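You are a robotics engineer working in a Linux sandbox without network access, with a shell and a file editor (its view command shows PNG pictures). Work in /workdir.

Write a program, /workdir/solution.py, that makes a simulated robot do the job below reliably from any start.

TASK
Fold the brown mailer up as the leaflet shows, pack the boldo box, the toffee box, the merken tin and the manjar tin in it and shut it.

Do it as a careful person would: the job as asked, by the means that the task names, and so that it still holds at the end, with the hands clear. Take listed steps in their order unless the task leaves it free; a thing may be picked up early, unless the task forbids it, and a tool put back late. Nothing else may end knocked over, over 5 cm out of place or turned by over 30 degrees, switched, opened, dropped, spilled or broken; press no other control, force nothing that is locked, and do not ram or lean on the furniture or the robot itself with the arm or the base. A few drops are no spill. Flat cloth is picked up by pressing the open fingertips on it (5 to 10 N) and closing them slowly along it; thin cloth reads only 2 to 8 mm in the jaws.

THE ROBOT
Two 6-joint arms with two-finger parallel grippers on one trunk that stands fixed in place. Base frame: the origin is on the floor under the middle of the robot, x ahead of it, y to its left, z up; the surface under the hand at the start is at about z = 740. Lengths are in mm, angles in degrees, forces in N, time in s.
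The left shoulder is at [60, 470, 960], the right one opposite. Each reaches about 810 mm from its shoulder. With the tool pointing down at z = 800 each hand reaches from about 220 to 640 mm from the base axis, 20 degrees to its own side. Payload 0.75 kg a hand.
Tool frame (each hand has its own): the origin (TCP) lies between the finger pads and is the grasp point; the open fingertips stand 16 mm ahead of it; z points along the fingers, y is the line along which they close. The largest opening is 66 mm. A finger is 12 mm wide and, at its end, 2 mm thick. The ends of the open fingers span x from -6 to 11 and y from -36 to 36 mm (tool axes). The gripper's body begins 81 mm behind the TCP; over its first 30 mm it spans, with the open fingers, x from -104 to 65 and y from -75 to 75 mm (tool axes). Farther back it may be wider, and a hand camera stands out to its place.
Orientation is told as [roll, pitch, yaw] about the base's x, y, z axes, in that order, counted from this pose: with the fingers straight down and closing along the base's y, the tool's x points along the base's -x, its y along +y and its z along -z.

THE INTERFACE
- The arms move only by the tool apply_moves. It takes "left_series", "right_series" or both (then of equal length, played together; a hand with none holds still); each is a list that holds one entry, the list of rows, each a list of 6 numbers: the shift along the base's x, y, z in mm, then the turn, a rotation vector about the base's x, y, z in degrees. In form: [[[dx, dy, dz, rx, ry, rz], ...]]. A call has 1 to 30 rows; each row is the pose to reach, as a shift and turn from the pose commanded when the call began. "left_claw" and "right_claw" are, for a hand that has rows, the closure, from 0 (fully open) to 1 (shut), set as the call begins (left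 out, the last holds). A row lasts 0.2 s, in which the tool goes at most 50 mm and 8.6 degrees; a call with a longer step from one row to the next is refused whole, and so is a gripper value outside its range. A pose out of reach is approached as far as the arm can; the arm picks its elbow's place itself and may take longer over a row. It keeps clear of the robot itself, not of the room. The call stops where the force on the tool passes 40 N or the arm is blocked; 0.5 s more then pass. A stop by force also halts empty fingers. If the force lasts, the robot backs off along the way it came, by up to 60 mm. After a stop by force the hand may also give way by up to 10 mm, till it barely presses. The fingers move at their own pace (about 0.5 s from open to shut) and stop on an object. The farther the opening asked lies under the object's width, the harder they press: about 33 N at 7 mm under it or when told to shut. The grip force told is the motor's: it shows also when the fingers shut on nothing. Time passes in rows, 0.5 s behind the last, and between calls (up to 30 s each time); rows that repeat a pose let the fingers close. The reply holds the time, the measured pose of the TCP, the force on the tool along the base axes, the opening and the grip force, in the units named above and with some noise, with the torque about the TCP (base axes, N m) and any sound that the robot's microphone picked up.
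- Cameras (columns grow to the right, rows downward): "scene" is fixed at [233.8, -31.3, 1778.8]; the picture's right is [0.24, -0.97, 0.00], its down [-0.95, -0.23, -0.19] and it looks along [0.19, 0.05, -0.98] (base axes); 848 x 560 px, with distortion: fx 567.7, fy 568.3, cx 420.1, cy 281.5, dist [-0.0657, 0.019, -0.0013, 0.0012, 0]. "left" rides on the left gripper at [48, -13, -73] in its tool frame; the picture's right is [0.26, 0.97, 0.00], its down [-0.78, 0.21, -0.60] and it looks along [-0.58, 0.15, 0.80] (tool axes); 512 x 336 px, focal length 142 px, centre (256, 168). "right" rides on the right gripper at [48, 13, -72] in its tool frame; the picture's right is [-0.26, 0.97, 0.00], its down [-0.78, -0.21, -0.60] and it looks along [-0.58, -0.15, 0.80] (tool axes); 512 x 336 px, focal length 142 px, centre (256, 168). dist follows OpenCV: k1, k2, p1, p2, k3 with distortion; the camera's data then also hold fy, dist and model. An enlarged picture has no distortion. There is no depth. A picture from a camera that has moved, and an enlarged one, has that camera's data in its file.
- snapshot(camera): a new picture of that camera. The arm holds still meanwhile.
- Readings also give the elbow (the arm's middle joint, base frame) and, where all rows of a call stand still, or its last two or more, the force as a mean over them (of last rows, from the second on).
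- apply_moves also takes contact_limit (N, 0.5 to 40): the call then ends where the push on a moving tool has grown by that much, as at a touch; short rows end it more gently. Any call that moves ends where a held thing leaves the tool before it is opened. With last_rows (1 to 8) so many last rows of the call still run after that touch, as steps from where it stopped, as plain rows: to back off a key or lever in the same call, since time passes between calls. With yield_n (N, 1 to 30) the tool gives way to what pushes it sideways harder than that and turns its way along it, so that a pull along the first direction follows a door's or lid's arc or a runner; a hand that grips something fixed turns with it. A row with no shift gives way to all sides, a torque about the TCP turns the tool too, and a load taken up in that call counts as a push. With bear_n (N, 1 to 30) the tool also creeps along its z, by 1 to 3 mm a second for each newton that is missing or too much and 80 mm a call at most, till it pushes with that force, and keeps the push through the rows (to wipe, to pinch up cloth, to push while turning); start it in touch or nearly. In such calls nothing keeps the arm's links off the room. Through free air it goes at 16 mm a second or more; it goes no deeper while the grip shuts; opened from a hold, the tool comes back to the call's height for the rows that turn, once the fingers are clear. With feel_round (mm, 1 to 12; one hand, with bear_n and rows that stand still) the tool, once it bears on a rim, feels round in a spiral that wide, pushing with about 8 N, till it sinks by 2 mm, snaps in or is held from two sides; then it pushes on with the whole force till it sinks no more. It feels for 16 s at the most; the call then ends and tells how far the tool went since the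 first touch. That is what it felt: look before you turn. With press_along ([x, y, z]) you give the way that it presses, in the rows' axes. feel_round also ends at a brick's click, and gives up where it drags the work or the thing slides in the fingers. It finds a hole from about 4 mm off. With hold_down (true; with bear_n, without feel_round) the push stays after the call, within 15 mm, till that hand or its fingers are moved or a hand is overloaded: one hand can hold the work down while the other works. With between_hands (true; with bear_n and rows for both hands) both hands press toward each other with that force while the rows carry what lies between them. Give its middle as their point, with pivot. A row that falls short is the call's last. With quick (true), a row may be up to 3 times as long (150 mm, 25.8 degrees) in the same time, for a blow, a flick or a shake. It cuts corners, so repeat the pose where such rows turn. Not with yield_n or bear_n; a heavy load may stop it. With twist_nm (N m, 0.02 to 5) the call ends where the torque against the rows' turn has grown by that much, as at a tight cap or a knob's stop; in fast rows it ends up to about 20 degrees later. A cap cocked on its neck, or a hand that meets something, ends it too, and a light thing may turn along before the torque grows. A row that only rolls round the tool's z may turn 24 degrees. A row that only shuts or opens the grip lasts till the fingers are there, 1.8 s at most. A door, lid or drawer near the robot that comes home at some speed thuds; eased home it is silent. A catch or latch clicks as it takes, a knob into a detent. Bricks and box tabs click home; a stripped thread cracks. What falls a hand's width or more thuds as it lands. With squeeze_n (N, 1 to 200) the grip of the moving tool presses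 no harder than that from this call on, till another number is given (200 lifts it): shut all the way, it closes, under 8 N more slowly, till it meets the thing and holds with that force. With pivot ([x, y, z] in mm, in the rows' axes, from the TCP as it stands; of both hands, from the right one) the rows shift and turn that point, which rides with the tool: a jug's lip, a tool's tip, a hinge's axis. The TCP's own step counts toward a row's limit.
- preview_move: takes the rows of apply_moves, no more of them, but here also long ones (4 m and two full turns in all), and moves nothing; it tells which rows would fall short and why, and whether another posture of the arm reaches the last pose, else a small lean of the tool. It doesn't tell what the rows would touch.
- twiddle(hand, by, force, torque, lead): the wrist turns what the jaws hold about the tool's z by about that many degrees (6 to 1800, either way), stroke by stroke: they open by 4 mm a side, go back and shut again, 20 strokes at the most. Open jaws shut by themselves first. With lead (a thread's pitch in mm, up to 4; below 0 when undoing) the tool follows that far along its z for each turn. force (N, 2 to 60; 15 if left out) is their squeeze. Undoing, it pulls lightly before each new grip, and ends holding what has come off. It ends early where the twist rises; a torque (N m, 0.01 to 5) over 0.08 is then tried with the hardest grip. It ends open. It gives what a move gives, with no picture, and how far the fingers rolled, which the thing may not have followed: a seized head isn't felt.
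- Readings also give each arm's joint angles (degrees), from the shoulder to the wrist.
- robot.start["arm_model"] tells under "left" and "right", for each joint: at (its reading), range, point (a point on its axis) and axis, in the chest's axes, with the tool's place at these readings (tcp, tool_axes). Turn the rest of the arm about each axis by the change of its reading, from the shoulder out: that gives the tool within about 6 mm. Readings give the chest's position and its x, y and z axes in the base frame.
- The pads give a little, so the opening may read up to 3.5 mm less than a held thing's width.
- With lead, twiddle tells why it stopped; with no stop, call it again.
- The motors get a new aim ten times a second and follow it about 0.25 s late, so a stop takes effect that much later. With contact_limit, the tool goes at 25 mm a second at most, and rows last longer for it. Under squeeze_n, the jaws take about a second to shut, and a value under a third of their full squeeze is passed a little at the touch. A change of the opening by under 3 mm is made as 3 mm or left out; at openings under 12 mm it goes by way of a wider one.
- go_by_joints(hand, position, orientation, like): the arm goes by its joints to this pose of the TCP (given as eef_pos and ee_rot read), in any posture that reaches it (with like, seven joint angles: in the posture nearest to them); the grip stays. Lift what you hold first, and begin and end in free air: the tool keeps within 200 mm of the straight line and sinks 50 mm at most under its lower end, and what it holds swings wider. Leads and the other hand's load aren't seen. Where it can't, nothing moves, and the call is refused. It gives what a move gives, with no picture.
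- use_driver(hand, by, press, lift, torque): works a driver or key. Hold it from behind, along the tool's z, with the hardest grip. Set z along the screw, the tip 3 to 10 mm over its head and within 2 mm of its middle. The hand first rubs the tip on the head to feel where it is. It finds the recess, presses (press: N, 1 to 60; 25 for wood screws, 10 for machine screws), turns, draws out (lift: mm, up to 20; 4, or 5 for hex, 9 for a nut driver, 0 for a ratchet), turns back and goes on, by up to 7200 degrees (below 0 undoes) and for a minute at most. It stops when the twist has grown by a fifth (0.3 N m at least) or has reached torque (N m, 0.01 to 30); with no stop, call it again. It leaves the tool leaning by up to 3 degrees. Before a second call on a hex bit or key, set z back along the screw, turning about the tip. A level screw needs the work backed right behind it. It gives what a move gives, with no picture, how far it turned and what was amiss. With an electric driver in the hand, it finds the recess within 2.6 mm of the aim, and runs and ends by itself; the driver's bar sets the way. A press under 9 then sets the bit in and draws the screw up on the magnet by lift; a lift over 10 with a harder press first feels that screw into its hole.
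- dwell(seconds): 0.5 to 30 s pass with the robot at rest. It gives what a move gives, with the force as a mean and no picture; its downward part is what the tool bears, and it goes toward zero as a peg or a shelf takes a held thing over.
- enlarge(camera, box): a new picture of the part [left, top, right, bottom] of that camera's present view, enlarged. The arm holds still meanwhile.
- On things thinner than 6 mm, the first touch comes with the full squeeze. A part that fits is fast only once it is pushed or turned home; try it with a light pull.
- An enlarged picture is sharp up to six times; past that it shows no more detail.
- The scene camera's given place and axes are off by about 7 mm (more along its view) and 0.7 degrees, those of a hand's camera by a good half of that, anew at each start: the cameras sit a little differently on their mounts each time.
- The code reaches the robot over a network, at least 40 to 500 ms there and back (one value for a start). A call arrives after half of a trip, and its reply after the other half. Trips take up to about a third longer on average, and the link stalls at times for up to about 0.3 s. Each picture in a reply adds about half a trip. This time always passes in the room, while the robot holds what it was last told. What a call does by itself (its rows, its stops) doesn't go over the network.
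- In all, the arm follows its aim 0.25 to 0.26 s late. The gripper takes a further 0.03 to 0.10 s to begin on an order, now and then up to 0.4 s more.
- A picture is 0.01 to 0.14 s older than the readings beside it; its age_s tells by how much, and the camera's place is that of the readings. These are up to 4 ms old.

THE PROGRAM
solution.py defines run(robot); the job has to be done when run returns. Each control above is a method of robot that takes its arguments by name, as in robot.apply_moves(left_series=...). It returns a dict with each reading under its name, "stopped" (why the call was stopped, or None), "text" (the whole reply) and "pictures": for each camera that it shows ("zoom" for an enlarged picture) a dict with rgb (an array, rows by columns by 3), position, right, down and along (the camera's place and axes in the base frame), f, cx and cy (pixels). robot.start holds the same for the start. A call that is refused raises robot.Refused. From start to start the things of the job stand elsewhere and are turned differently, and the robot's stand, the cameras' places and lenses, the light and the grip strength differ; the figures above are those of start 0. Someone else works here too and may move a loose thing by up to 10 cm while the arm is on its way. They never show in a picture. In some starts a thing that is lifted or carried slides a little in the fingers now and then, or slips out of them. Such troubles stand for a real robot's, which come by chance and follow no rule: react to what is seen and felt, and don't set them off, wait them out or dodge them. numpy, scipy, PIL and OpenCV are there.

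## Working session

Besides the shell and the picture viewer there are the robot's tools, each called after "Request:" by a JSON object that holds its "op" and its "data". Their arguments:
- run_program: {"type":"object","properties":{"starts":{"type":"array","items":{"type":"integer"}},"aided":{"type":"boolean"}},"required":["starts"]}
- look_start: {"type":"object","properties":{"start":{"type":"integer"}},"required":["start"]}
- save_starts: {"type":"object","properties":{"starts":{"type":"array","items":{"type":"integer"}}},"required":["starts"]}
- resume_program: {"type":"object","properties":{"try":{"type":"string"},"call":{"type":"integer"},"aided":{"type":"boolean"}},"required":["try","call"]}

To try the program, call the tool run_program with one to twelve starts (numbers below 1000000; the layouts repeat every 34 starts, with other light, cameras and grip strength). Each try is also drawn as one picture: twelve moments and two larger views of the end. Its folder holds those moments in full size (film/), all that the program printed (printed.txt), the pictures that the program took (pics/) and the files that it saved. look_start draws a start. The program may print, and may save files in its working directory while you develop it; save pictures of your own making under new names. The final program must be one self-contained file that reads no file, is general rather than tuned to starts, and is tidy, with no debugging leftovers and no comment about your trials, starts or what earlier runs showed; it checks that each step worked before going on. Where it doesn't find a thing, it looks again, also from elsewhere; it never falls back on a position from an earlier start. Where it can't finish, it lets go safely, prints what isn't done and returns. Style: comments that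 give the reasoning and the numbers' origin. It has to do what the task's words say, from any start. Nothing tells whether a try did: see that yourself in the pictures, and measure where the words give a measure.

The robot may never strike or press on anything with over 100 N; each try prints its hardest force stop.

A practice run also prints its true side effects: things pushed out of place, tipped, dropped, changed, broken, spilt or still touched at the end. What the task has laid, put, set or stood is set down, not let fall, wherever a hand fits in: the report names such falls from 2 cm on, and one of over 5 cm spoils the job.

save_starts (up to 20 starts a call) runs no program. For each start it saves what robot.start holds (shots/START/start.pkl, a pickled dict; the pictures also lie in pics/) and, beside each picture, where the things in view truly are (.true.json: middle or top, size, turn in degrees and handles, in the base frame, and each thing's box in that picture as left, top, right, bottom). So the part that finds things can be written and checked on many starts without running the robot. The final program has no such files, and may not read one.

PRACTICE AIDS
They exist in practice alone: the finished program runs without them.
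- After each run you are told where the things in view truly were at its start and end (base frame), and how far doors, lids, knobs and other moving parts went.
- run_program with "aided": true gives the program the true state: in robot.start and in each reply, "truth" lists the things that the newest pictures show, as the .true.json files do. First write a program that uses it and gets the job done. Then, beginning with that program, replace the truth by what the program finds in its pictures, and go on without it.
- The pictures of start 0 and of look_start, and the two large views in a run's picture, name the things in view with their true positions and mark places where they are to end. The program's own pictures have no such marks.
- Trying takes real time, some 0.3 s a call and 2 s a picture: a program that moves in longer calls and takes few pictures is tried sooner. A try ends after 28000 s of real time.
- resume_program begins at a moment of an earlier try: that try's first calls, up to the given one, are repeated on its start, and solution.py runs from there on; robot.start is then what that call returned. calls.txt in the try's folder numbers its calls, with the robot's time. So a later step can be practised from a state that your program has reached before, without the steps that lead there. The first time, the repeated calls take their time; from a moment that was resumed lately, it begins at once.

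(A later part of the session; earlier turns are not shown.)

```bash
cd /workdir; ls; ls src dev; wc -l src/*.py; cat src/p1_base.py
```

```text
dev
pics
runs
shots
solution.py
src
src_old
start0
tmp
dev:
_t.py
b.sh
cal_off.py
dog.py
dry.py
fix.pkl
fric.pkl
handpic.py
harness.py
ikpart.py
kin.py
lab.py
last.sh
lg.sh
lk.py
mk.py
mont.py
off.py
old
plan.py
rd.py
t1.py
t2.py
t3.py
t4.py
t5.py
t6.py
truevsread.pkl
vis0.py
x0.py
x1.py
x2.py
x3.py
x4.py
x5.py
x6.py

src:
p1_base.py
p2_model.py
p3_vision.py
p4_eyes.py
p5_job.py
  359 src/p1_base.py
  164 src/p2_model.py
  254 src/p3_vision.py
   63 src/p4_eyes.py
  730 src/p5_job.py
 1570 total
import re

import cv2
import numpy as np
from scipy.ndimage import map_coordinates
from scipy.spatial.transform import Rotation

X, Y, Z = np.eye(3)
DOWN = np.diag([-1.0, 1, -1])       # tool axes with the fingers straight down, closing along y
TIP = np.array([2.5, 0, 16.0])      # midway between the fingertips, in tool axes
TABLE = 740.0
OPEN = 66.0
HANDS = ('left', 'right')
SIDE = {'left': 1, 'right': -1}
HAND = {1: 'left', -1: 'right'}


class Failed(Exception):
    """A step could not be done; the text says which."""


def vec(*a):
    return np.array(a, float)


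def unit(v):
    return v / np.linalg.norm(v)


def rot(axis, deg=1.0):
    """Rotation matrix of the rotation vector axis * deg (degrees)."""
    x, y, z = np.radians(np.asarray(axis, float) * deg)
    a = (x * x + y * y + z * z) ** 0.5 + 1e-12
    k = np.array([[0, -z, y], [z, 0, -x], [-y, x, 0]]) / a
    return np.eye(3) + np.sin(a) * k + (1 - np.cos(a)) * k @ k


def rvec(R):
    return np.degrees(Rotation.from_matrix(R).as_rotvec())


def cross(a, b):
    return a[..., [1, 2, 0]] * b[..., [2, 0, 1]] - a[..., [2, 0, 1]] * b[..., [1, 2, 0]]


def refine(misses, x, prior, spread, tolerances):
    """Gauss-Newton steps on misses (in units of their noise), with x held near its prior. Each step
    discounts the misses beyond its tolerance. Returns x and its remaining spread."""
    for tolerance in tolerances:
        r = misses(x)
        J = np.column_stack([(misses(x + 0.01 * step) - r) / 0.01 for step in np.diag(spread)])
        weight = 1 / (1 + (r / tolerance) ** 2)
        inverse = np.linalg.inv(J.T @ (weight[:, None] * J) + np.eye(len(x)))
        x = x - spread * (inverse @ (J.T @ (weight * r) + (x - prior) / spread))
    return x, spread * np.sqrt(np.diag(inverse))


def tool(azimuth, tilt, spin=0.0):
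    """Tool axes with the fingers tilted from straight down toward the azimuth, then spun about
    themselves. With no spin the jaws close sideways, at +-90 in the plane of the tilt."""
    return rot(Z, azimuth) @ rot(Y, -tilt) @ DOWN @ rot(Z, spin)


def given_pose(picture):
    """A camera's place and its axes (right, down, along) as the robot tells them."""
    axes = np.column_stack([picture['right'], picture['down'], picture['along']])
    return np.array(picture['position'], float), Rotation.from_matrix(axes).as_matrix()


# ---------------------------------------------------------------- the arms

class Arm:
    """One arm: where its tool truly is for given readings, and what to command to get there."""

    JOINTS = [0, 1, 3, 4, 5, 6]     # the third of the seven listed joints is a dummy
    # Corrections to the readings, with their expected size: joint zeros (deg), give under
    # gravity (deg per N m), the hand camera's seat (mm, deg) and the arm's foot (mm, deg).
    PRIOR = np.r_[np.zeros(6), 0, 0.25, 0.2, 0, 0, np.zeros(12)]
    SPREAD = np.r_[1, 1, 1, 3, 3, 3, 0.1, 0.2, 0.3, 0.3, 0.3, 3, 3, 3, 0.4, 0.4, 0.4, 10, 10, 10, 0.6, 0.6, 0.6]
    GIVE = vec(0.7, 0.16, 0.14, 0.85, 0.35, 2.0)     # of the joints' servos, degrees per N m

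    def __init__(self, hand, start):
        model = start['arm_model'][hand]
        chest = np.array(start['chest position'], float)
        self.hand = hand
        self.zero = np.array(model['at'])[self.JOINTS]
        self.range = np.array(model['range'])[self.JOINTS]
        self.points = np.array(model['point'])[self.JOINTS] + chest
        self.axes = np.array([unit(a) for a in np.array(model['axis'])[self.JOINTS]])
        self.tcp = np.array(model['tcp']) + chest
        self.tcp_axes = Rotation.from_matrix(np.array(model['tool_axes']).T).as_matrix()
        self.wrist = self.tcp_axes.T @ (self.tcp - self.points[4]) + TIP     # from the wrist to the tip
        self.fix = self.PRIOR.copy()
        self.offset = (-8 * Z, np.eye(3))       # the robot itself allows for about so much sag
        self.parked = self.solve(self.chain, vec(350, 320 * SIDE[hand], 910), DOWN, self.zero)
        self.read(start)
        self.restart()

    def chain(self, q):
        """Tip, tool axes, Jacobian (per degree) and gravity torques at joint angles q."""
        R, t, A, P = np.eye(3), np.zeros(3), np.zeros((6, 3)), np.zeros((6, 3))
        for i in range(6):
            A[i], P[i] = R @ self.axes[i], R @ self.points[i] + t
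            r = rot(self.axes[i], q[i] - self.zero[i])
            t, R = t + R @ (self.points[i] - r @ self.points[i]), R @ r
        tcp, R = R @ self.tcp + t, R @ self.tcp_axes
        tip = tcp + R @ TIP
        # Link masses (kg) and their middles, estimated for an arm of this size.
        mass = vec(0, 0.8, 0.35, 0.4, 0.15, 0.65)
        middle = np.array([P[0], 0.3 * P[1] + 0.7 * P[2], (P[2] + P[3]) / 2, (P[3] + P[4]) / 2,
                           P[4] + 45 * R[:, 2], tcp + R @ vec(-15, 0, -105)])
        lever = np.cumsum((mass[:, None] * middle)[::-1], 0)[::-1] - np.cumsum(mass[::-1])[::-1, None] * P
        gravity = 9.81e-3 * (A * cross(lever, -Z)).sum(1)
        return tip, R, np.vstack([np.radians(cross(A, tip - P)).T, A.T]), gravity

    def true(self, q, fix=None):
        """Like chain, for where the tool truly is when the joints read q."""
        fix = self.fix if fix is None else fix
        gravity = self.chain(q)[3]
        tip, R, J, _ = self.chain(q + fix[:6] + np.r_[0, fix[6:11]] * gravity)
        foot, turn = self.points[1], rot(fix[20:23])
        return foot + turn @ (tip - foot) + fix[17:20], turn @ R, J, gravity

    @staticmethod
    def solve(model, tip, R, q):
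        """Joint angles near q at which the model reaches the pose, or None."""
        for _ in range(25):
            p, Q, J, _ = model(q)
            miss = np.r_[tip - p, rvec(R @ Q.T)]
            if np.abs(miss).max() < 0.02:
                return q
            step = np.linalg.solve(J.T @ J + 1e-5 * np.eye(6), J.T @ miss)
            q = q + step * min(1, 25 / np.abs(step).max())
        return None

    def reach(self, tip, R, q):
        """Joint readings for a true pose, or None if it lies within 4 degrees of a joint's stop."""
        q = self.solve(self.true, tip, R, q)
        inside = q is not None and (q > self.range[:, 0] + 4).all() and (q < self.range[:, 1] - 4).all()
        return q if inside else None

    def posture(self, tip, R, flipped):
        """Joint readings for a true pose, with the wrist bent its usual way or the other; or None."""
        wrist = tip - R @ self.wrist
        q = self.solve(self.chain, wrist + DOWN @ self.wrist, DOWN, self.zero)
        for roll, spin in ((0, 0), (70, 0), (-70, 0), (0, 120), (140, -120), (-140, 120)):
            found = None if q is None else self.solve(self.true, tip, R, np.r_[q[:3], roll, 50, spin])
            if found is not None:
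                if (found[4] < 0) != flipped:
                    found = found * (1, 1, 1, 1, -1, 1) + (0, 0, 0, 180, 0, 180)
                return self.reach(tip, R, (found + 180) % 360 - 180)
        return None

    def read(self, reply):
        R = Rotation.from_euler('xyz', reply[self.hand + '_ee_rot'], degrees=True).as_matrix() @ DOWN
        self.reading = (np.array(reply[self.hand + '_eef_pos']) + R @ TIP, R)
        joints = np.array(reply[self.hand + '_joint angles'])[self.JOINTS]
        q = self.solve(self.chain, *self.reading, joints)
        self.q = joints if q is None else q
        self.tip, self.R = self.true(self.q)[:2]
        self.force = np.array(reply[self.hand + '_contact_force'])
        self.width = reply[self.hand + '_gripper_width']

    def restart(self):
        """Take the present pose as the commanded one, as the robot does after a stop."""
        self.command = self.reading
        self.aim, self.push = (self.tip, self.R), np.zeros(3)
        self.aim_q, self.strain, self.drag = self.q.copy(), np.zeros(6), np.zeros(6)

    def strain_for(self, q, push):
        """How far the soft joints must be commanded beyond q for the tip to push with that force."""
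        return self.GIVE * (np.degrees(self.chain(q)[2][:3].T) @ push / 1000)

    def command_for(self, q, strain, drag):
        """The pose to command so that the joints come to rest at q. Each joint stops short by its
        friction on the side it comes from (drag, -1 to 1) and sags under gravity. The numbers
        (degrees, and degrees per N m) were fitted to readings of free moves."""
        gravity = self.chain(q)[3]
        friction = vec(0.09, 0.28 + 0.07 * abs(gravity[1]), 0.45, 0.22, 0.2, 0.18)
        tip, R = self.chain(q + strain + friction * drag - vec(0, 0.15, 0.07, 0.4, 0.25, 0) * gravity)[:2]
        return tip + self.offset[0], self.offset[1] @ R

    def learn(self):
        """In free air, what is left between aim and pose is an offset of the command."""
        tip, R = self.chain(self.aim_q)[:2]
        self.offset = (self.offset[0] + tip - self.reading[0], R @ self.reading[1].T @ self.offset[1])
        self.aim_q = self.q.copy()

    def seat(self, picture):
        """The hand camera's nominal place and axes, from the tip and in tool axes."""
        tip, R = self.reading
        place, axes = given_pose(picture)
        return R.T @ (place - tip), R.T @ axes

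    def camera(self, q, seat, fix=None):
        """The hand camera's true place and axes."""
        fix = self.fix if fix is None else fix
        tip, R = self.true(q, fix)[:2]
        return tip + R @ (seat[0] + fix[11:14]), R @ rot(fix[14:17]) @ seat[1]

    def calibrate(self, sights):
        """Fit the corrections to (joints, seat, measured camera pose); returns the misses in mm."""
        def misses(fix):
            poses = [(self.camera(q, seat, fix), seen) for q, seat, seen in sights]
            return np.array([np.r_[p - seen[0], 3 * rvec(R @ seen[1].T)] for (p, R), seen in poses])

        # A picture places the camera to about 0.4 mm; one degree counts as 3 mm.
        self.correct(refine(lambda f: misses(f).ravel() / 0.4, self.fix, self.PRIOR, self.SPREAD, (30, 4, 2.5, 2.5))[0])
        return np.linalg.norm(misses(self.fix), axis=1)

    def correct(self, fix):
        self.fix = fix
        self.tip, self.R = self.true(self.q)[:2]
        self.aim = self.true(self.aim_q)[:2]


class Rig:
    """Moves the fingertips along paths given in true coordinates."""

    def __init__(self, robot):
        self.robot = robot
        self.arm = {h: Arm(h, robot.start) for h in HANDS}
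        self.clicks = 0

    def take(self, reply):
        if 'left_eef_pos' in reply:
            for arm in self.arm.values():
                arm.read(reply)
        self.clicks += sum(line.count('click') for line in reply['text'].split('\n') if line.startswith('heard'))
        return reply

    def plan(self, ways, speed):
        """Rows for each hand. A way point is (tip, axes) or (tip, axes, force to push with);
        None keeps the tip or the axes as they are."""
        last = {h: (a.aim, a.push, a.aim_q, a.strain, a.drag) for h, a in self.arm.items() if h in ways}
        rows = {h: [] for h in ways}
        for i in range(max(len(w) for w in ways.values())):
            legs = {}
            for h, way in ways.items():
                (p0, R0), f0 = last[h][:2]
                p1, R1, f1 = (*way[min(i, len(way) - 1)], np.zeros(3))[:3]
                legs[h] = (np.zeros(3) if p1 is None else p1 - p0, np.zeros(3) if R1 is None else rvec(R1 @ R0.T), f1 - f0)
            # A row lasts 0.2 s; 6.5 degrees leave room under the limit of 8.6 for friction's share.
            count = max(max(np.linalg.norm(leg, axis=1) / (0.2 * speed, 6.5, 5)) for leg in legs.values())
            count = max(1, int(np.ceil(count - 1e-6)))
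            for h, (shift, turn, rise) in legs.items():
                for _ in range(count):
                    (p, R), push, q0, strain0, drag = last[h]
                    pose, push = (p + shift / count, rot(turn, 1 / count) @ R), push + rise / count
                    q = self.arm[h].reach(*pose, q0)
                    if q is None:
                        raise Failed(f'the {h} hand cannot reach {np.round(pose[0])}')
                    strain = self.arm[h].strain_for(q, push)
                    last[h] = (pose, push, q, strain, np.clip(drag + (q + strain - q0 - strain0) / 0.04, -1, 1))
                    rows[h].append(last[h])
        return rows

    def move(self, ways, speed=100, jaws=None, hold=0, free=False, carrying=False, **options):
        """Play way points of one or both hands, and then hold rows more. jaws is the opening in mm for
        the first hand, or a dict; free says that the move ends touching nothing, so that its miss can
        be learned from."""
        rows = self.plan(ways, speed)
        steps = {h: [(row, self.arm[h].command_for(*row[2:])) for row in r + r[-1:] * hold] for h, r in rows.items()}
        jaws = {} if jaws is None else jaws if isinstance(jaws, dict) else {next(iter(ways)): jaws}
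        options |= {h + '_claw': float(np.clip(1 - width / OPEN, 0, 1)) for h, width in jaws.items()}
        for _ in range(40):
            steps = self.within_limits(steps)
            for h, step in steps.items():
                tip, R = self.arm[h].command
                options[h + '_series'] = [[np.r_[p - Q @ TIP - tip + R @ TIP, rvec(Q @ R.T)].tolist() for _, (p, Q) in step[:30]]]
            reply = self.take(self.robot.apply_moves(**options))
            stop = reply['stopped']
            if stop and (carrying or 'left the tool' not in stop):
                for arm in self.arm.values():
                    arm.restart()
                raise Failed(f'the move was stopped: {stop}')
            # Card that gives way between the fingers is told as a lost load; the move then goes on.
            row = re.search(r'in row (\d+)', reply['text']) if stop else None
            done = max(1, int(row[1]) - 1) if row else 30
            for h, step in steps.items():
                arm = self.arm[h]
                (arm.aim, arm.push, arm.aim_q, arm.strain, arm.drag), arm.command = step[:done][-1]
                if f'{h} hand out of reach' in reply['text']:
                    arm.command, free = arm.reading, False
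            steps = {h: step[done:] for h, step in steps.items()}
            rest = len(next(iter(steps.values())))
            if stop:        # a stop takes the push off both hands
                for h, arm in self.arm.items():
                    same = ((arm.aim, arm.push, arm.aim_q, arm.strain, arm.drag), arm.command)
                    steps[h], arm.command = steps.get(h) or [same] * max(rest, 1), arm.reading
            elif not rest:
                break
        for h in ways if free else ():
            self.arm[h].learn()

    def within_limits(self, steps):
        """Split the rows that the corrections have made longer than 50 mm or 8.6 degrees."""
        out = {h: [] for h in steps}
        last = {h: self.arm[h].command for h in steps}
        for both in zip(*steps.values()):
            legs = {h: (p - last[h][0], rvec(R @ last[h][1].T)) for h, (_, (p, R)) in zip(steps, both)}
            parts = 1 + int(max(max(np.linalg.norm(d) / 46, np.linalg.norm(w) / 8.4) for d, w in legs.values()))
            for h, (row, command) in zip(steps, both):
                out[h] += [(row, (last[h][0] + legs[h][0] * k / parts, rot(legs[h][1], k / parts) @ last[h][1]))
                           for k in range(1, parts + 1)]
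                last[h] = command
        return out

    def swing(self, hand, q, halvings=3):
        """Go by the joints to the angles q, through free air; a way that is refused as too wide is halved."""
        arm = self.arm[hand]
        if np.abs(q - arm.aim_q).max() < 3:
            return
        tip, R = arm.command_for(q, 0, 0)
        angles = Rotation.from_matrix(R @ DOWN).as_euler('xyz', degrees=True)
        try:
            reply = self.take(self.robot.go_by_joints(hand=hand, position=(tip - R @ TIP).tolist(),
                                                      orientation=angles.tolist(), like=np.insert(q, 2, 0).tolist()))
        except self.robot.Refused:
            if not halvings:
                raise Failed(f'the {hand} arm finds no way to {np.round(tip)}')
            half = (arm.aim_q + q) / 2
            half[4] = np.copysign(max(abs(half[4]), 12), half[4])       # a straight wrist has no clear posture
            self.swing(hand, half, halvings - 1)
            return self.swing(hand, q, halvings - 1)
        arm.restart()
        if reply['stopped']:
            raise Failed(f'the {hand} arm was stopped on its way')
        arm.command, arm.aim, arm.aim_q = (tip, R), arm.true(q)[:2], q

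    def park(self, hand):
        """Take the hand up and aside, out of the other's way and of the scene camera's view."""
        arm = self.arm[hand]
        self.swing(hand, np.r_[arm.parked[:3], arm.aim_q[3:]])

    def travel(self, hand, tip, R, flipped=False):
        """Bring the hand to a pose in free air. The wrist is turned round at the parking place."""
        arm = self.arm[hand]
        q = arm.posture(tip, R, flipped)
        if q is None:
            raise Failed(f'the {hand} hand cannot reach {np.round(tip)}')
        if np.abs(q - arm.aim_q)[3:].max() > 45:
            self.park(hand)
            self.swing(hand, np.r_[arm.parked[:3], q[3:]])
        self.swing(hand, q)

    def settle(self, hand, within=0.8):
        """Repeat the last aim in free air till the tip is that close to it."""
        for _ in range(3):
            if np.linalg.norm(self.arm[hand].tip - self.arm[hand].aim[0]) > within:
                self.move({hand: [(None, None)]}, free=True)

    def approach(self, hand, way, jaws, flipped=False):
        """Come to the end of a way through free air, by the joints to its beginning."""
        self.travel(hand, *way[0][:2], flipped)
        self.move({hand: way}, 150, jaws, free=True, squeeze_n=200)

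    def wait(self, seconds):
        self.take(self.robot.dwell(seconds=seconds))
```

```bash
cd /workdir; cat src/p2_model.py; cat src/p4_eyes.py
```

```text
# ---------------------------------------------------------------- the mailer

# Flat blank, measured in enlarged pictures: u runs from the floor's middle toward the lid, v to the
# left, w up from the card's middle plane. A panel: its parent, a point and the direction of its
# crease (a positive turn folds it up), and its outline; the left half is given, the right mirrored.
CARD = 2.8
FRONT, LID, TUCK, TUCK_END = 56.5, 115.4, 225.0, 276.5          # creases along u
WING, EAR, OUTER, TOP, INNER, INNER_END = 91.8, 99.8, 103.4, 162.3, 169.0, 224.5    # along v
FRONT_END = 114.0
ACROSS = {
    'floor': (None, None, None, [(FRONT, OUTER), (-FRONT, OUTER)]),
    'front': ('floor', (-FRONT, 0), Y, [(-FRONT, EAR), (-FRONT_END, EAR), (-FRONT_END, 11), (-106, 7), (-104, 0)]),
    'back': ('floor', (FRONT, 0), -Y, [(LID, EAR), (FRONT, EAR)]),
    'lid': ('back', (LID, 0), -Y, [(TUCK, WING), (LID, WING)]),
    'tuck': ('lid', (TUCK, 0), -Y, [(TUCK_END, 66), (274.9, 74), (270.3, 80.8), (263.5, 85.4), (255.5, 87), (TUCK, 87)]),
}
SIDEWAYS = {
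    'front ear': ('front', (0, EAR), X, [(-59.5, EAR), (-59.5, 146.5), (-64, 151), (-97, 151), (-111, 127), (-112.5, EAR)]),
    'back ear': ('back', (0, EAR), X, [(112.5, EAR), (111, 127), (97, 151), (64, 151), (59.5, 146.5), (59.5, EAR)]),
    'outer': ('floor', (0, OUTER), X, [(57.5, OUTER), (57.5, TOP), (-57.5, TOP), (-57.5, OUTER)]),
    'top': ('outer', (0, TOP), X, [(53.5, TOP), (53.5, INNER), (-53.5, INNER), (-53.5, TOP)]),
    'inner': ('top', (0, INNER), X, [(53.2, INNER), (50, INNER_END), (-50, INNER_END), (-53.2, INNER)]),
    'wing': ('lid', (0, WING), X, [(218, WING), (200, 141), (164, 141), (141, 127), (129.5, 116.5), (122, 107), (116.5, WING)]),
}


def all_panels():
    panels = {}
    for name, (parent, point, axis, half) in ACROSS.items():
        panels[name] = (parent, point, axis, np.array(half + [(u, -v) for u, v in half[::-1] if v]))
    for hand, s in SIDE.items():
        for name, (parent, point, axis, outline) in SIDEWAYS.items():
            parent = parent if parent in ACROSS else f'{hand} {parent}'
            panels[f'{hand} {name}'] = (parent, (0, s * point[1]), s * axis, np.array(outline[::s]) * (1, s))
    return panels


def rim(step=5):
    """Points along the panels' outlines: their panels' numbers, and for each its (u, v) with those
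    1 mm inward and 1 mm along."""
    numbers, points = [], []
    for number, (_, _, _, outline) in enumerate(PANELS.values()):
        for a, b in zip(outline, np.roll(outline, -1, 0)):
            count, (du, dv) = int(np.linalg.norm(b - a) / step), unit(b - a)
            numbers += [number] * count
            points += [a + (b - a) * (k + 0.5) / count + [(0, 0), (-dv, du), (du, dv)] for k in range(count)]
    return np.array(numbers), np.array(points)


def panel_map():
    """The panels' numbers on a 1 mm grid of (u + 300, v + 300); -1 is no card."""
    grid = np.full((600, 600), -1, np.int16)
    for number, (_, _, _, outline) in enumerate(PANELS.values()):
        cv2.fillPoly(grid, [np.int32(16 * (outline[:, ::-1] + 300))], number, shift=4)
    return grid


PANELS = all_panels()
RIM_PANEL, RIM = rim()
PANEL_MAP = panel_map()
CORNER_SPLITS = np.cumsum([len(panel[3]) for panel in PANELS.values()])[:-1]


class Mailer:
    """Where the mailer lies and how far each crease is folded."""

    def __init__(self, origin, yaw, folds=None):
        self.origin, self.yaw = np.array(origin, float), yaw       # the table under the floor's middle
        self.folds = {name: 0.0 for name in PANELS if name != 'floor'} | (folds or {})
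        self.frames = {}

    def but(self, folds):
        return Mailer(self.origin, self.yaw, self.folds | folds)

    def moved(self, x, y, turn):
        return Mailer(self.origin + (x, y, 0), self.yaw + turn, self.folds)

    def at(self, u, v, z=0.0):
        """A point given in the mailer's own axes, z above the table."""
        return self.origin + rot(Z, self.yaw) @ vec(u, v, z)

    def along(self, u, v, z=0.0):
        return rot(Z, self.yaw) @ vec(u, v, z)

    def own(self, point):
        return rot(Z, -self.yaw) @ (point - self.origin)

    def frame(self, name):
        """Turn and shift that take a panel's flat (u, v, w) to the base frame."""
        if name not in self.frames:
            parent, point, axis, _ = PANELS[name]
            if parent is None:
                self.frames[name] = rot(Z, self.yaw), self.origin + CARD / 2 * Z
            else:
                R, t = self.frame(parent)
                turn, point = rot(axis, self.folds[name]), vec(*point, 0)
                self.frames[name] = R @ turn, t + R @ (point - turn @ point)
        return self.frames[name]

    def on(self, name, u, v, w=0.0):
        R, t = self.frame(name)
        return R @ vec(u, v, w) + t

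    def corners(self):
        return np.vstack([panel[3] @ self.frame(name)[0].T[:2] + self.frame(name)[1] for name, panel in PANELS.items()])

    def outline(self, eye):
        """For each rim point, on the face that is turned to the eye: itself, and the points 1 mm
        inward and 1 mm along the rim."""
        R, t = (np.array(a)[RIM_PANEL] for a in zip(*map(self.frame, PANELS)))
        face = np.sign(((eye - t) * R[:, :, 2]).sum(1))
        return RIM @ R[:, :, :2].transpose(0, 2, 1) + (t + CARD / 2 * face[:, None] * R[:, :, 2])[:, None]

    def first_hit(self, eye, points):
        """How far in front of each point the card is first met from the eye (below 0: behind it),
        and the normal of the panel that is met."""
        length = np.linalg.norm(points - eye, axis=1)
        ahead, normals = np.full(len(points), -1e3), np.zeros_like(points)
        for number, name in enumerate(PANELS):
            R, t = self.frame(name)
            start, rays = (eye - t) @ R, (points - eye) @ R
            share = (np.copysign(CARD / 2, start[2]) - start[2]) / (rays[:, 2] + 1e-9)
            cell = np.clip(start[:2] + share[:, None] * rays[:, :2] + 300.5, 0, 599).astype(int)
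            hit = (PANEL_MAP[cell[:, 0], cell[:, 1]] == number) & (share > 0) & ((1 - share) * length > ahead)
            ahead[hit], normals[hit] = ((1 - share) * length)[hit], R[:, 2] * np.sign(start[2])
        return ahead, normals

    def shows(self, eye):
        """Which rim points show as an edge: those that are not hidden or seen edge-on, and beyond
        which no card goes on in about the same plane."""
        points, inward, _ = self.outline(eye).transpose(1, 0, 2)
        ahead, normals = self.first_hit(eye, points + 2 * (inward - points))
        beyond, others = self.first_hit(eye, points - 4.5 * (inward - points))
        flush = (np.abs(beyond) < 8) & ((normals * others).sum(1) > 0.85)
        slant = (normals * (eye - points)).sum(1) / np.linalg.norm(eye - points, axis=1)
        return (np.abs(ahead) < 1) & (beyond < 12) & ~flush & (slant > 0.12)


# ---------------------------------------------------------------- the goods

# Length, width and height; the tins are round.
GOODS = {'toffee box': (66, 40, 22), 'boldo box': (70, 42, 30), 'manjar tin': (50, 50, 30), 'merken tin': (42, 42, 30)}


class Good:
    """A box or tin: its middle, the way its length points, and which of its three sizes
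    now are its length, width and height (it may have tumbled)."""

    def __init__(self, name, centre, yaw, order=(0, 1, 2)):
        self.name, self.centre, self.yaw, self.order = name, np.array(centre, float), yaw, order
        self.length, self.width, self.height = (GOODS[name][k] for k in order)
        self.round = 'tin' in name and order[2] == 2

    def shape(self):
        """Points that span it, from its middle and in its own axes."""
        if 'tin' in self.name:
            points = [(np.cos(a), np.sin(a), z) for a in np.radians(np.arange(0, 360, 15)) for z in (-1, 1)]
        else:
            points = [(x, y, z) for x in (-1, 1) for y in (-1, 1) for z in (-1, 1)]
        return (np.array(points) * GOODS[self.name] / 2)[:, self.order]

    def points(self):
        return self.centre + self.shape() @ rot(Z, self.yaw).T


class Eyes:
    """The three cameras, and what is learned about them on the flat blank."""

    def __init__(self, rig):
        self.rig = rig
        pictures = rig.robot.start['pictures']
        self.lens = {camera: dict(picture, rgb=np.zeros_like(picture['rgb'])) for camera, picture in pictures.items()}
        self.seat = {hand: rig.arm[hand].seat(pictures[hand]) for hand in HANDS}
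        self.scene = given_pose(pictures['scene'])
        self.card = {}

    def pose(self, camera):
        if camera == 'scene':
            return self.scene
        return self.rig.arm[camera].camera(self.rig.arm[camera].q, self.seat[camera])

    def view(self, camera, points=None):
        """A new picture, enlarged on the points if there are any."""
        if points is not None:
            whole = View(self.lens[camera], self.pose(camera))
            pixels, size = whole.pixels(points), vec(*whole.rgb.shape[1::-1])
            box = np.r_[(pixels.min(0) - 12).clip(0, size), (pixels.max(0) + 12).clip(0, size)].astype(int)
            if min(box[2:] - box[:2]) > 30:
                return View(self.rig.take(self.rig.robot.enlarge(camera=camera, box=box.tolist()))['pictures']['zoom'], self.pose(camera))
        return View(self.rig.take(self.rig.robot.snapshot(camera=camera))['pictures'][camera], self.pose(camera))

    def calibrate(self, hand, blank, poses):
        """Show the blank to the hand's camera from those of the poses that are in reach, and fit the
        arm's corrections. The pictures are read twice, the second time with the first fit's help."""
        arm, seat, shots = self.rig.arm[hand], self.seat[hand], []
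        for tip, R, flipped in poses:
            if arm.posture(tip, R, flipped) is not None:
                self.rig.travel(hand, tip, R, flipped)
                shots.append((self.view(hand), arm.q))
        self.rig.park(hand)
        for doubt in (2 if hand in self.card else 8, 2):
            sights = []
            for view, q in shots:
                view.pose = arm.camera(q, seat)
                pose, count = place_camera(view, blank, doubt)
                sights += [(q, seat, pose)] * (count > 90)
            if len(sights) < max(2, len(shots) / 2):
                raise Failed(f'the {hand} camera does not see the blank where it should lie')
            arm.calibrate(sights)
        self.card[hand] = np.median([view.card for view, _ in shots], 0)

    def place_scene(self, blank):
        """Correct the scene camera's pose on the blank."""
        view = self.view('scene', blank.outline(self.scene[0])[:, 0])
        pose, count = place_camera(view, blank, 2)
        if count > 90:
            self.scene = pose

    def measure(self, guess, loose):
        """The mailer as the three cameras see it now; the creases in loose may be far from the guess."""
        views = [self.view(camera, guess.outline(self.scene[0])[:, 0]) for camera in (*HANDS, 'scene')]
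        return read_mailer(views, guess, loose)

    def good(self, camera, name, floor=0.0):
        found, miss = find_good(self.view(camera), name, self.card[camera], floor)
        return found if miss < 3.5 else None
```

```bash
cd /workdir; cat src/p3_vision.py
```

```text
# ---------------------------------------------------------------- pictures

def redness(rgb):
    """Card is about 0.15 on this scale; the table and the robot are near or under 0."""
    return (rgb[..., 0] - rgb[..., 2]) / (rgb.sum(-1) + 20)


def nudged(pose, x):
    """A camera pose shifted by x[:3] and turned by x[3:] about a point 80 mm ahead of it."""
    place, axes = pose
    pivot, turn = place + 80 * axes[:, 2], rot(x[3:])
    return pivot + turn @ (place - pivot) + x[:3], turn @ axes


class View:
    """A picture, and where its camera was."""

    def __init__(self, picture, pose=None):
        self.rgb = cv2.GaussianBlur(np.float32(picture['rgb']), (0, 0), 0.6)
        self.pose = pose or given_pose(picture)
        self.focal = vec(picture['f'], picture.get('fy', picture['f']))
        self.centre = vec(picture['cx'], picture['cy']) - 0.5
        self.dist = picture.get('dist')

    def pixels(self, points, pose=None):
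        place, axes = pose or self.pose
        d = (points - place) @ axes
        p = d[..., :2] / np.maximum(d[..., 2:], 1)
        if self.dist is not None:
            k1, k2, p1, p2, _ = self.dist
            r2 = (p * p).sum(-1, keepdims=True)
            p = p * (1 + k1 * r2 + k2 * r2 * r2 + 2 * p @ vec(p2, p1)[:, None]) + r2 * vec(p2, p1)
        return self.centre + self.focal * p

    def inside(self, pixels, margin=2):
        return ((pixels > margin) & (pixels < vec(*self.rgb.shape[1::-1]) - 1 - margin)).all(-1)

    def sample(self, image, pixels):
        """The image's values at the pixels (rows by columns by 2); 0 outside it."""
        return cv2.remap(image, np.float32(np.clip(pixels, -9, 9999)), None, cv2.INTER_LINEAR)

    def from_above(self, height, step):
        """The level plane at that height over the table, as a picture of x from 100 to 800 mm
        and y from -620 to 620 mm, with its points."""
        x, y = np.meshgrid(np.arange(100, 800, step), np.arange(-620, 620, step), indexing='ij')
        points = np.stack([x, y, np.full(x.shape, TABLE + height)], -1)
        return self.sample(self.rgb, self.pixels(points)), points

    def learn_card(self, mailer):
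        """Take the card's colour from where it is expected, and mask the robot, which is dark and grey."""
        points, inward, _ = mailer.outline(self.pose[0]).transpose(1, 0, 2)
        colours = self.sample(self.rgb, self.pixels(points + 12 * (inward - points))[None])[0]
        colours = colours[colours.sum(1) > 150]
        if len(colours) < 20:
            raise Failed('the mailer is out of view')
        self.card = np.median(colours[redness(colours) >= np.median(redness(colours))], 0)
        dark = (self.rgb.sum(2) < 0.5 * self.card.sum()) & (redness(self.rgb) < 0.45 * redness(self.card))
        dark = cv2.morphologyEx(np.uint8(dark), cv2.MORPH_OPEN, np.ones((7, 7)))      # slits are thinner
        self.free = np.float32(1 - cv2.dilate(dark, np.ones((7, 7))))
        self.cardness = np.float32(np.clip(redness(self.rgb) / redness(self.card), 0, 1) - 0.5) * self.free
        self.coarse = cv2.resize(self.cardness, None, fx=0.25, fy=0.25, interpolation=cv2.INTER_AREA)

    def covered(self, mailer):
        """How much card, less how much of other things, the mailer's silhouette covers (mm2)."""
        mask = np.zeros(self.coarse.shape, np.uint8)
        for corners in np.split(self.pixels(mailer.corners()), CORNER_SPLITS):
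            cv2.fillPoly(mask, [np.int32(2 * corners.clip(-5000, 5000) - 3)], 1, shift=3)
        return 2 * self.coarse[mask > 0].sum() * (4 * np.linalg.norm(vec(380, 0, TABLE) - self.pose[0]) / self.focal[0]) ** 2

    def edged(self, mailer):
        """For each rim point that should show, how clearly an edge lies there (0 to 1)."""
        edges = mailer.outline(self.pose[0])[mailer.shows(self.pose[0])]
        clear = self.across(edges, 1.5)[3]
        return clear.max(1)[~np.isnan(clear).any(1) & self.inside(self.pixels(edges[:, 0]), 6)]

    def across(self, edges, reach, pose=None):
        """Look across edges (as Mailer.outline gives them), reach mm either way. Returns their pixels
        and outward normals, the offsets tried, and how clearly card ends at each (0 to 1; nan if unseen)."""
        pixels, inward, along = self.pixels(edges, pose).transpose(1, 0, 2)
        along = (along - pixels) / (np.linalg.norm(along - pixels, axis=1, keepdims=True) + 1e-9)
        normals = along[:, ::-1] * (1, -1)
        normals *= np.sign((normals * (pixels - inward)).sum(1, keepdims=True))
        reach = max(2.5, reach * self.focal[0] / np.median(np.linalg.norm(edges[:, 0] - self.pose[0], axis=1)))
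        spacing = max(0.5, reach / 10)
        offsets = spacing * np.arange(-round(reach / spacing) - 3, round(reach / spacing) + 4)
        line = pixels[:, None] + offsets[:, None] * normals[:, None]
        colours = sum(self.sample(self.rgb, line + k * spacing * along[:, None]) for k in (-2, 0, 2)) / 3
        near, far = colours[:, 1:-5] + colours[:, 2:-4], colours[:, 4:-2] + colours[:, 5:-1]
        change = (near - far) / (near + far).sum(2, keepdims=True).clip(400)
        contrast = np.hypot(2 * change.sum(2), 8 * (change[..., 0] - change[..., 2]))
        is_card = np.clip(2.5 * redness(colours[:, :-6]) / max(0.05, redness(self.card)) - 0.6, 0, 1)
        seen = self.sample(self.free, line[:, 3:-3]) > 0.9
        return pixels, normals, offsets[3:-3], np.where(seen, is_card * contrast / (contrast + 0.25), np.nan)

    def match(self, thing, reach, pose):
        """The thing's rim points whose edge is found, the pixels where, and the edges' normals."""
        edges = thing.outline(pose[0])
        chosen = np.flatnonzero(thing.shows(pose[0]) & self.inside(self.pixels(edges[:, 0], pose)))
        if not len(chosen):
            return chosen, np.zeros((0, 2)), np.zeros((0, 2))
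        pixels, normals, offsets, clear = self.across(edges[chosen], reach, pose)
        clear, rows = np.nan_to_num(clear), np.arange(len(chosen))
        best = np.argmax(clear * (1 - 0.4 * (offsets / offsets[-1]) ** 2), 1).clip(1, len(offsets) - 2)
        before, peak, after = (clear[rows, best + k] for k in (-1, 0, 1))
        offset = offsets[best] + (offsets[1] - offsets[0]) * (after - before) / (2 * (2 * peak - before - after) + 1e-6)
        found = (peak > 0.2) & (peak >= np.maximum(before, after)) & (np.minimum(before, after) > 0)
        return chosen[found], (pixels + offset[:, None] * normals)[found], normals[found]


def fit(views, model, x, prior, spread, reaches):
    """Fit x so that the edges of model(x), a thing and the views' camera poses, lie on those in the
    views, looking less far from round to round. Returns x, its spread and the count of edges met."""
    for reach in reaches:
        thing, poses = model(x)
        matches = [view.match(thing, reach, pose) for view, pose in zip(views, poses)]

        def misses(x):
            thing, poses = model(x)
            return np.concatenate([((view.pixels(thing.outline(pose[0])[chosen, 0], pose) - pixels) * normals).sum(1)
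                                   for view, pose, (chosen, pixels, normals) in zip(views, poses, matches)])

        x, left = refine(misses, x, prior, spread, (max(0.7, 0.3 * reach),) * 2)
    return x, left, int((np.abs(misses(x)) < 1).sum())


def place_camera(view, blank, doubt):
    """The view's camera pose from the flat blank's outline and the
    count of edges met. A coarse search over turns of up to doubt degrees comes first."""
    view.learn_card(blank)
    points, inward, _ = blank.outline(view.pose[0])[blank.shows(view.pose[0])].transpose(1, 0, 2)
    band = np.array([points + k * (inward - points) for k in (12, 5, -5, -12)])
    x = np.zeros(6)
    for size in (doubt, doubt / 3):
        tries = [x + np.r_[0, 0, 0, view.pose[1] @ vec(a, b, c) * size / 4]
                 for a in range(-4, 5) for b in range(-4, 5) for c in (-3, 0, 3)]
        x = max(tries, key=lambda x: vec(1, 1, -1, -1) @ view.sample(view.cardness, view.pixels(band, nudged(view.pose, x))).sum(1))
    x, _, count = fit([view], lambda x: (blank, [nudged(view.pose, x)]), x, np.zeros(6),
                         doubt * vec(1.5, 1.5, 1.5, 0.6, 0.6, 0.6), (12, 8, 5, 3, 2))
    return nudged(view.pose, x), count


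def find_blank(view):
    """The flat blank in a view of the table, or None: its shape is tried at all places and turns
    on the reddish parts of the table's plane, then its outline is fitted."""
    rgb, points = view.from_above(CARD, 4)
    red = np.float32(redness(rgb) * (rgb.sum(2) > 120))
    shape = np.float32(PANEL_MAP[2::4, 2::4] >= 0)
    shape = shape - cv2.dilate(shape, np.ones((9, 9))) / 2       # card inside, none in a border round it
    image = cv2.copyMakeBorder(np.clip(red, 0.02, 0.14) - 0.08, 75, 75, 75, 75, cv2.BORDER_CONSTANT, value=0)
    best = (-np.inf,)
    for yaw in range(-180, 180, 3):
        turned = cv2.warpAffine(shape, cv2.getRotationMatrix2D((74.5, 74.5), yaw, 1), shape.shape)
        _, score, _, (column, row) = cv2.minMaxLoc(cv2.matchTemplate(image, turned, cv2.TM_CCORR)[:-1, :-1])
        best = max(best, (score, row, column, yaw))
    start = np.r_[points[best[1], best[2], :2], best[3]]
    view.learn_card(Mailer((*start[:2], TABLE), start[2]))
    x, _, count = fit([view], lambda x: (Mailer((*x[:2], TABLE), x[2]), [view.pose]), start, start, vec(20, 20, 5), (12, 8, 5, 3))
    return Mailer((*x[:2], TABLE), x[2]) if count > 60 else None


def read_mailer(views, before, expected):
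    """The mailer in the views, and the share of its rim that is found there. The search begins both
    from how it was before and from the folds that are expected now. Silhouettes place it roughly,
    edges decide between folds that cover the same, and a fit of all the edges finishes."""
    def covered(m):
        return sum(view.covered(m) for view in views)

    def clearest(tries):
        areas = np.array([covered(m) for m in tries])
        close = [(area / 60 + sum((view.edged(m) - 0.3).sum() for view in views), k)
                 for k, (m, area) in enumerate(zip(tries, areas)) if area > areas.max() - 900]
        return tries[max(close)[1]]

    def slid(m, steps):
        for step in steps:
            best = max((m.moved(*shift) for shift in np.r_[np.zeros((1, 3)), np.eye(3), -np.eye(3)] * step * (1, 1, 0.4)), key=covered)
            m = best
        return m

    def searched(m):
        m = slid(m, (24, 24, 12, 12, 12, 6, 6, 6, 3, 3, 3))
        for name in expected:
            if 'inner' not in name:     # the strip over the inner wall is too narrow to tell its two creases apart
                m = max((m.but({name: angle}) for angle in (m.folds[name], *range(0, 150, 5))), key=lambda k: covered(k) - 3 * abs(k.folds[name] - m.folds[name]))
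        return slid(m, (6, 3, 3, 1.5, 1.5, 1.5))

    for view in views:
        view.learn_card(before)
    m = clearest([searched(m) for m in [before.but(expected)] + [before] * bool(expected)])
    for name in expected:
        if 'inner' not in name:
            m = clearest([m.but({name: angle}) for angle in (m.folds[name], *range(0, 150, 4))])

    def model(x):
        return Mailer((*x[:2], TABLE), x[2], dict(zip(m.folds, x[3:]))), [nudged(view.pose, d) for view, d in zip(views, x[3 + len(m.folds):].reshape(-1, 6))]

    # The calibrated cameras are good to about 0.7 mm and 0.1 degrees.
    x = np.r_[m.origin[:2], m.yaw, list(m.folds.values()), np.zeros(6 * len(views))]
    spread = np.r_[5, 5, 2, [1 if 'inner' in name else 5 if name in expected else 3 for name in m.folds], ([0.7] * 3 + [0.1] * 3) * len(views)]
    m, poses = model(fit(views, model, x, x, spread, (6, 4, 2.5, 2))[0])
    for view, pose in zip(views, poses):
        view.pose = pose
    return m, np.mean(np.concatenate([view.edged(m) for view in views]) > 0.25)


def coloured_patches(view, name, card):
    """The pixels of each patch that has the good's colour. The card's colour in the same camera
    takes the cast out; 1.23, 1.02, 0.75 is the card against the grey table."""
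    rgb = view.rgb / card * (1.23, 1.02, 0.75)
    r, g, b = (rgb / (rgb.sum(2, keepdims=True) + 0.12)).transpose(2, 0, 1)
    warm, green = r - b, g - (r + b) / 2
    red, yellow = (warm > 0.12) & (green < -0.045), (warm > 0.215) & (green > 0.02)
    own = {'toffee box': warm < -0.11, 'boldo box': (green > 0.055) & (warm < 0.12), 'manjar tin': yellow, 'merken tin': red}[name]
    mask = red | yellow | (warm > 0.25) if 'tin' in name else own      # the red tin has a golden rim
    mask = cv2.morphologyEx(np.uint8(mask), cv2.MORPH_OPEN, np.ones((2, 2)))
    gap = 2 * int(view.focal[0] / (view.pose[0][2] - TABLE) * 6) + 1      # a white label parts the colour
    count, labels, sizes, _ = cv2.connectedComponentsWithStats(cv2.dilate(mask, np.ones((gap, gap))))
    for label in np.argsort(-sizes[1:, 4])[:12] + 1:
        patch = (labels == label) & (mask > 0)
        if patch.sum() > 40 and own[patch].mean() > 0.3 and (name != 'manjar tin' or red[patch].mean() < 0.15):
            yield cv2.convexHull(cv2.findNonZero(np.uint8(patch)))[:, 0] - 0.5


def outline_misses(view, points, patch):
    """By how many pixels the points' picture reaches farther than the patch, in 24 directions."""
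    angles = np.radians(np.arange(0, 360, 15))
    directions = np.array([np.cos(angles), np.sin(angles)])
    return (view.pixels(points) @ directions).max(0) - (patch @ directions).max(0)


def find_good(view, name, card, floor=0.0):
    """The good whose outline best fits a patch of its colour, lying that high over the table, and its
    mean miss in mm (5 at most)."""
    best = (None, 5.0)
    place, axes = view.pose
    for patch in coloured_patches(view, name, card):
        ray = axes @ np.r_[((patch.min(0) + patch.max(0)) / 2 - view.centre) / view.focal, 1]
        depth = (TABLE + floor + 15 - place[2]) / min(ray[2], -1e-3)
        spot, noise = (place + depth * ray)[:2], view.focal[0] / depth
        if not (150 < spot[0] < 800 and abs(spot[1]) < 600):
            continue
        for order in ((0, 1, 2), (0, 2, 1)):
            def good(x):
                return Good(name, (*x[:2], TABLE + floor + GOODS[name][order[2]] / 2), x[2], order)

            def misses(x):
                return outline_misses(view, good(x).points(), patch) / noise

            x = min((np.r_[spot, yaw] for yaw in range(0, 180, 15)), key=lambda x: np.abs(misses(x)).sum())
            x = refine(misses, x, x, vec(30, 30, 20), (10, 5, 2, 1.5))[0]
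            miss = np.abs(misses(x)).clip(0, 8).mean() + 0.5 * (order[2] != 2)       # tumbling is the rarer case
            best = min(best, (good(x), miss), key=lambda found: found[1])
    return best
```

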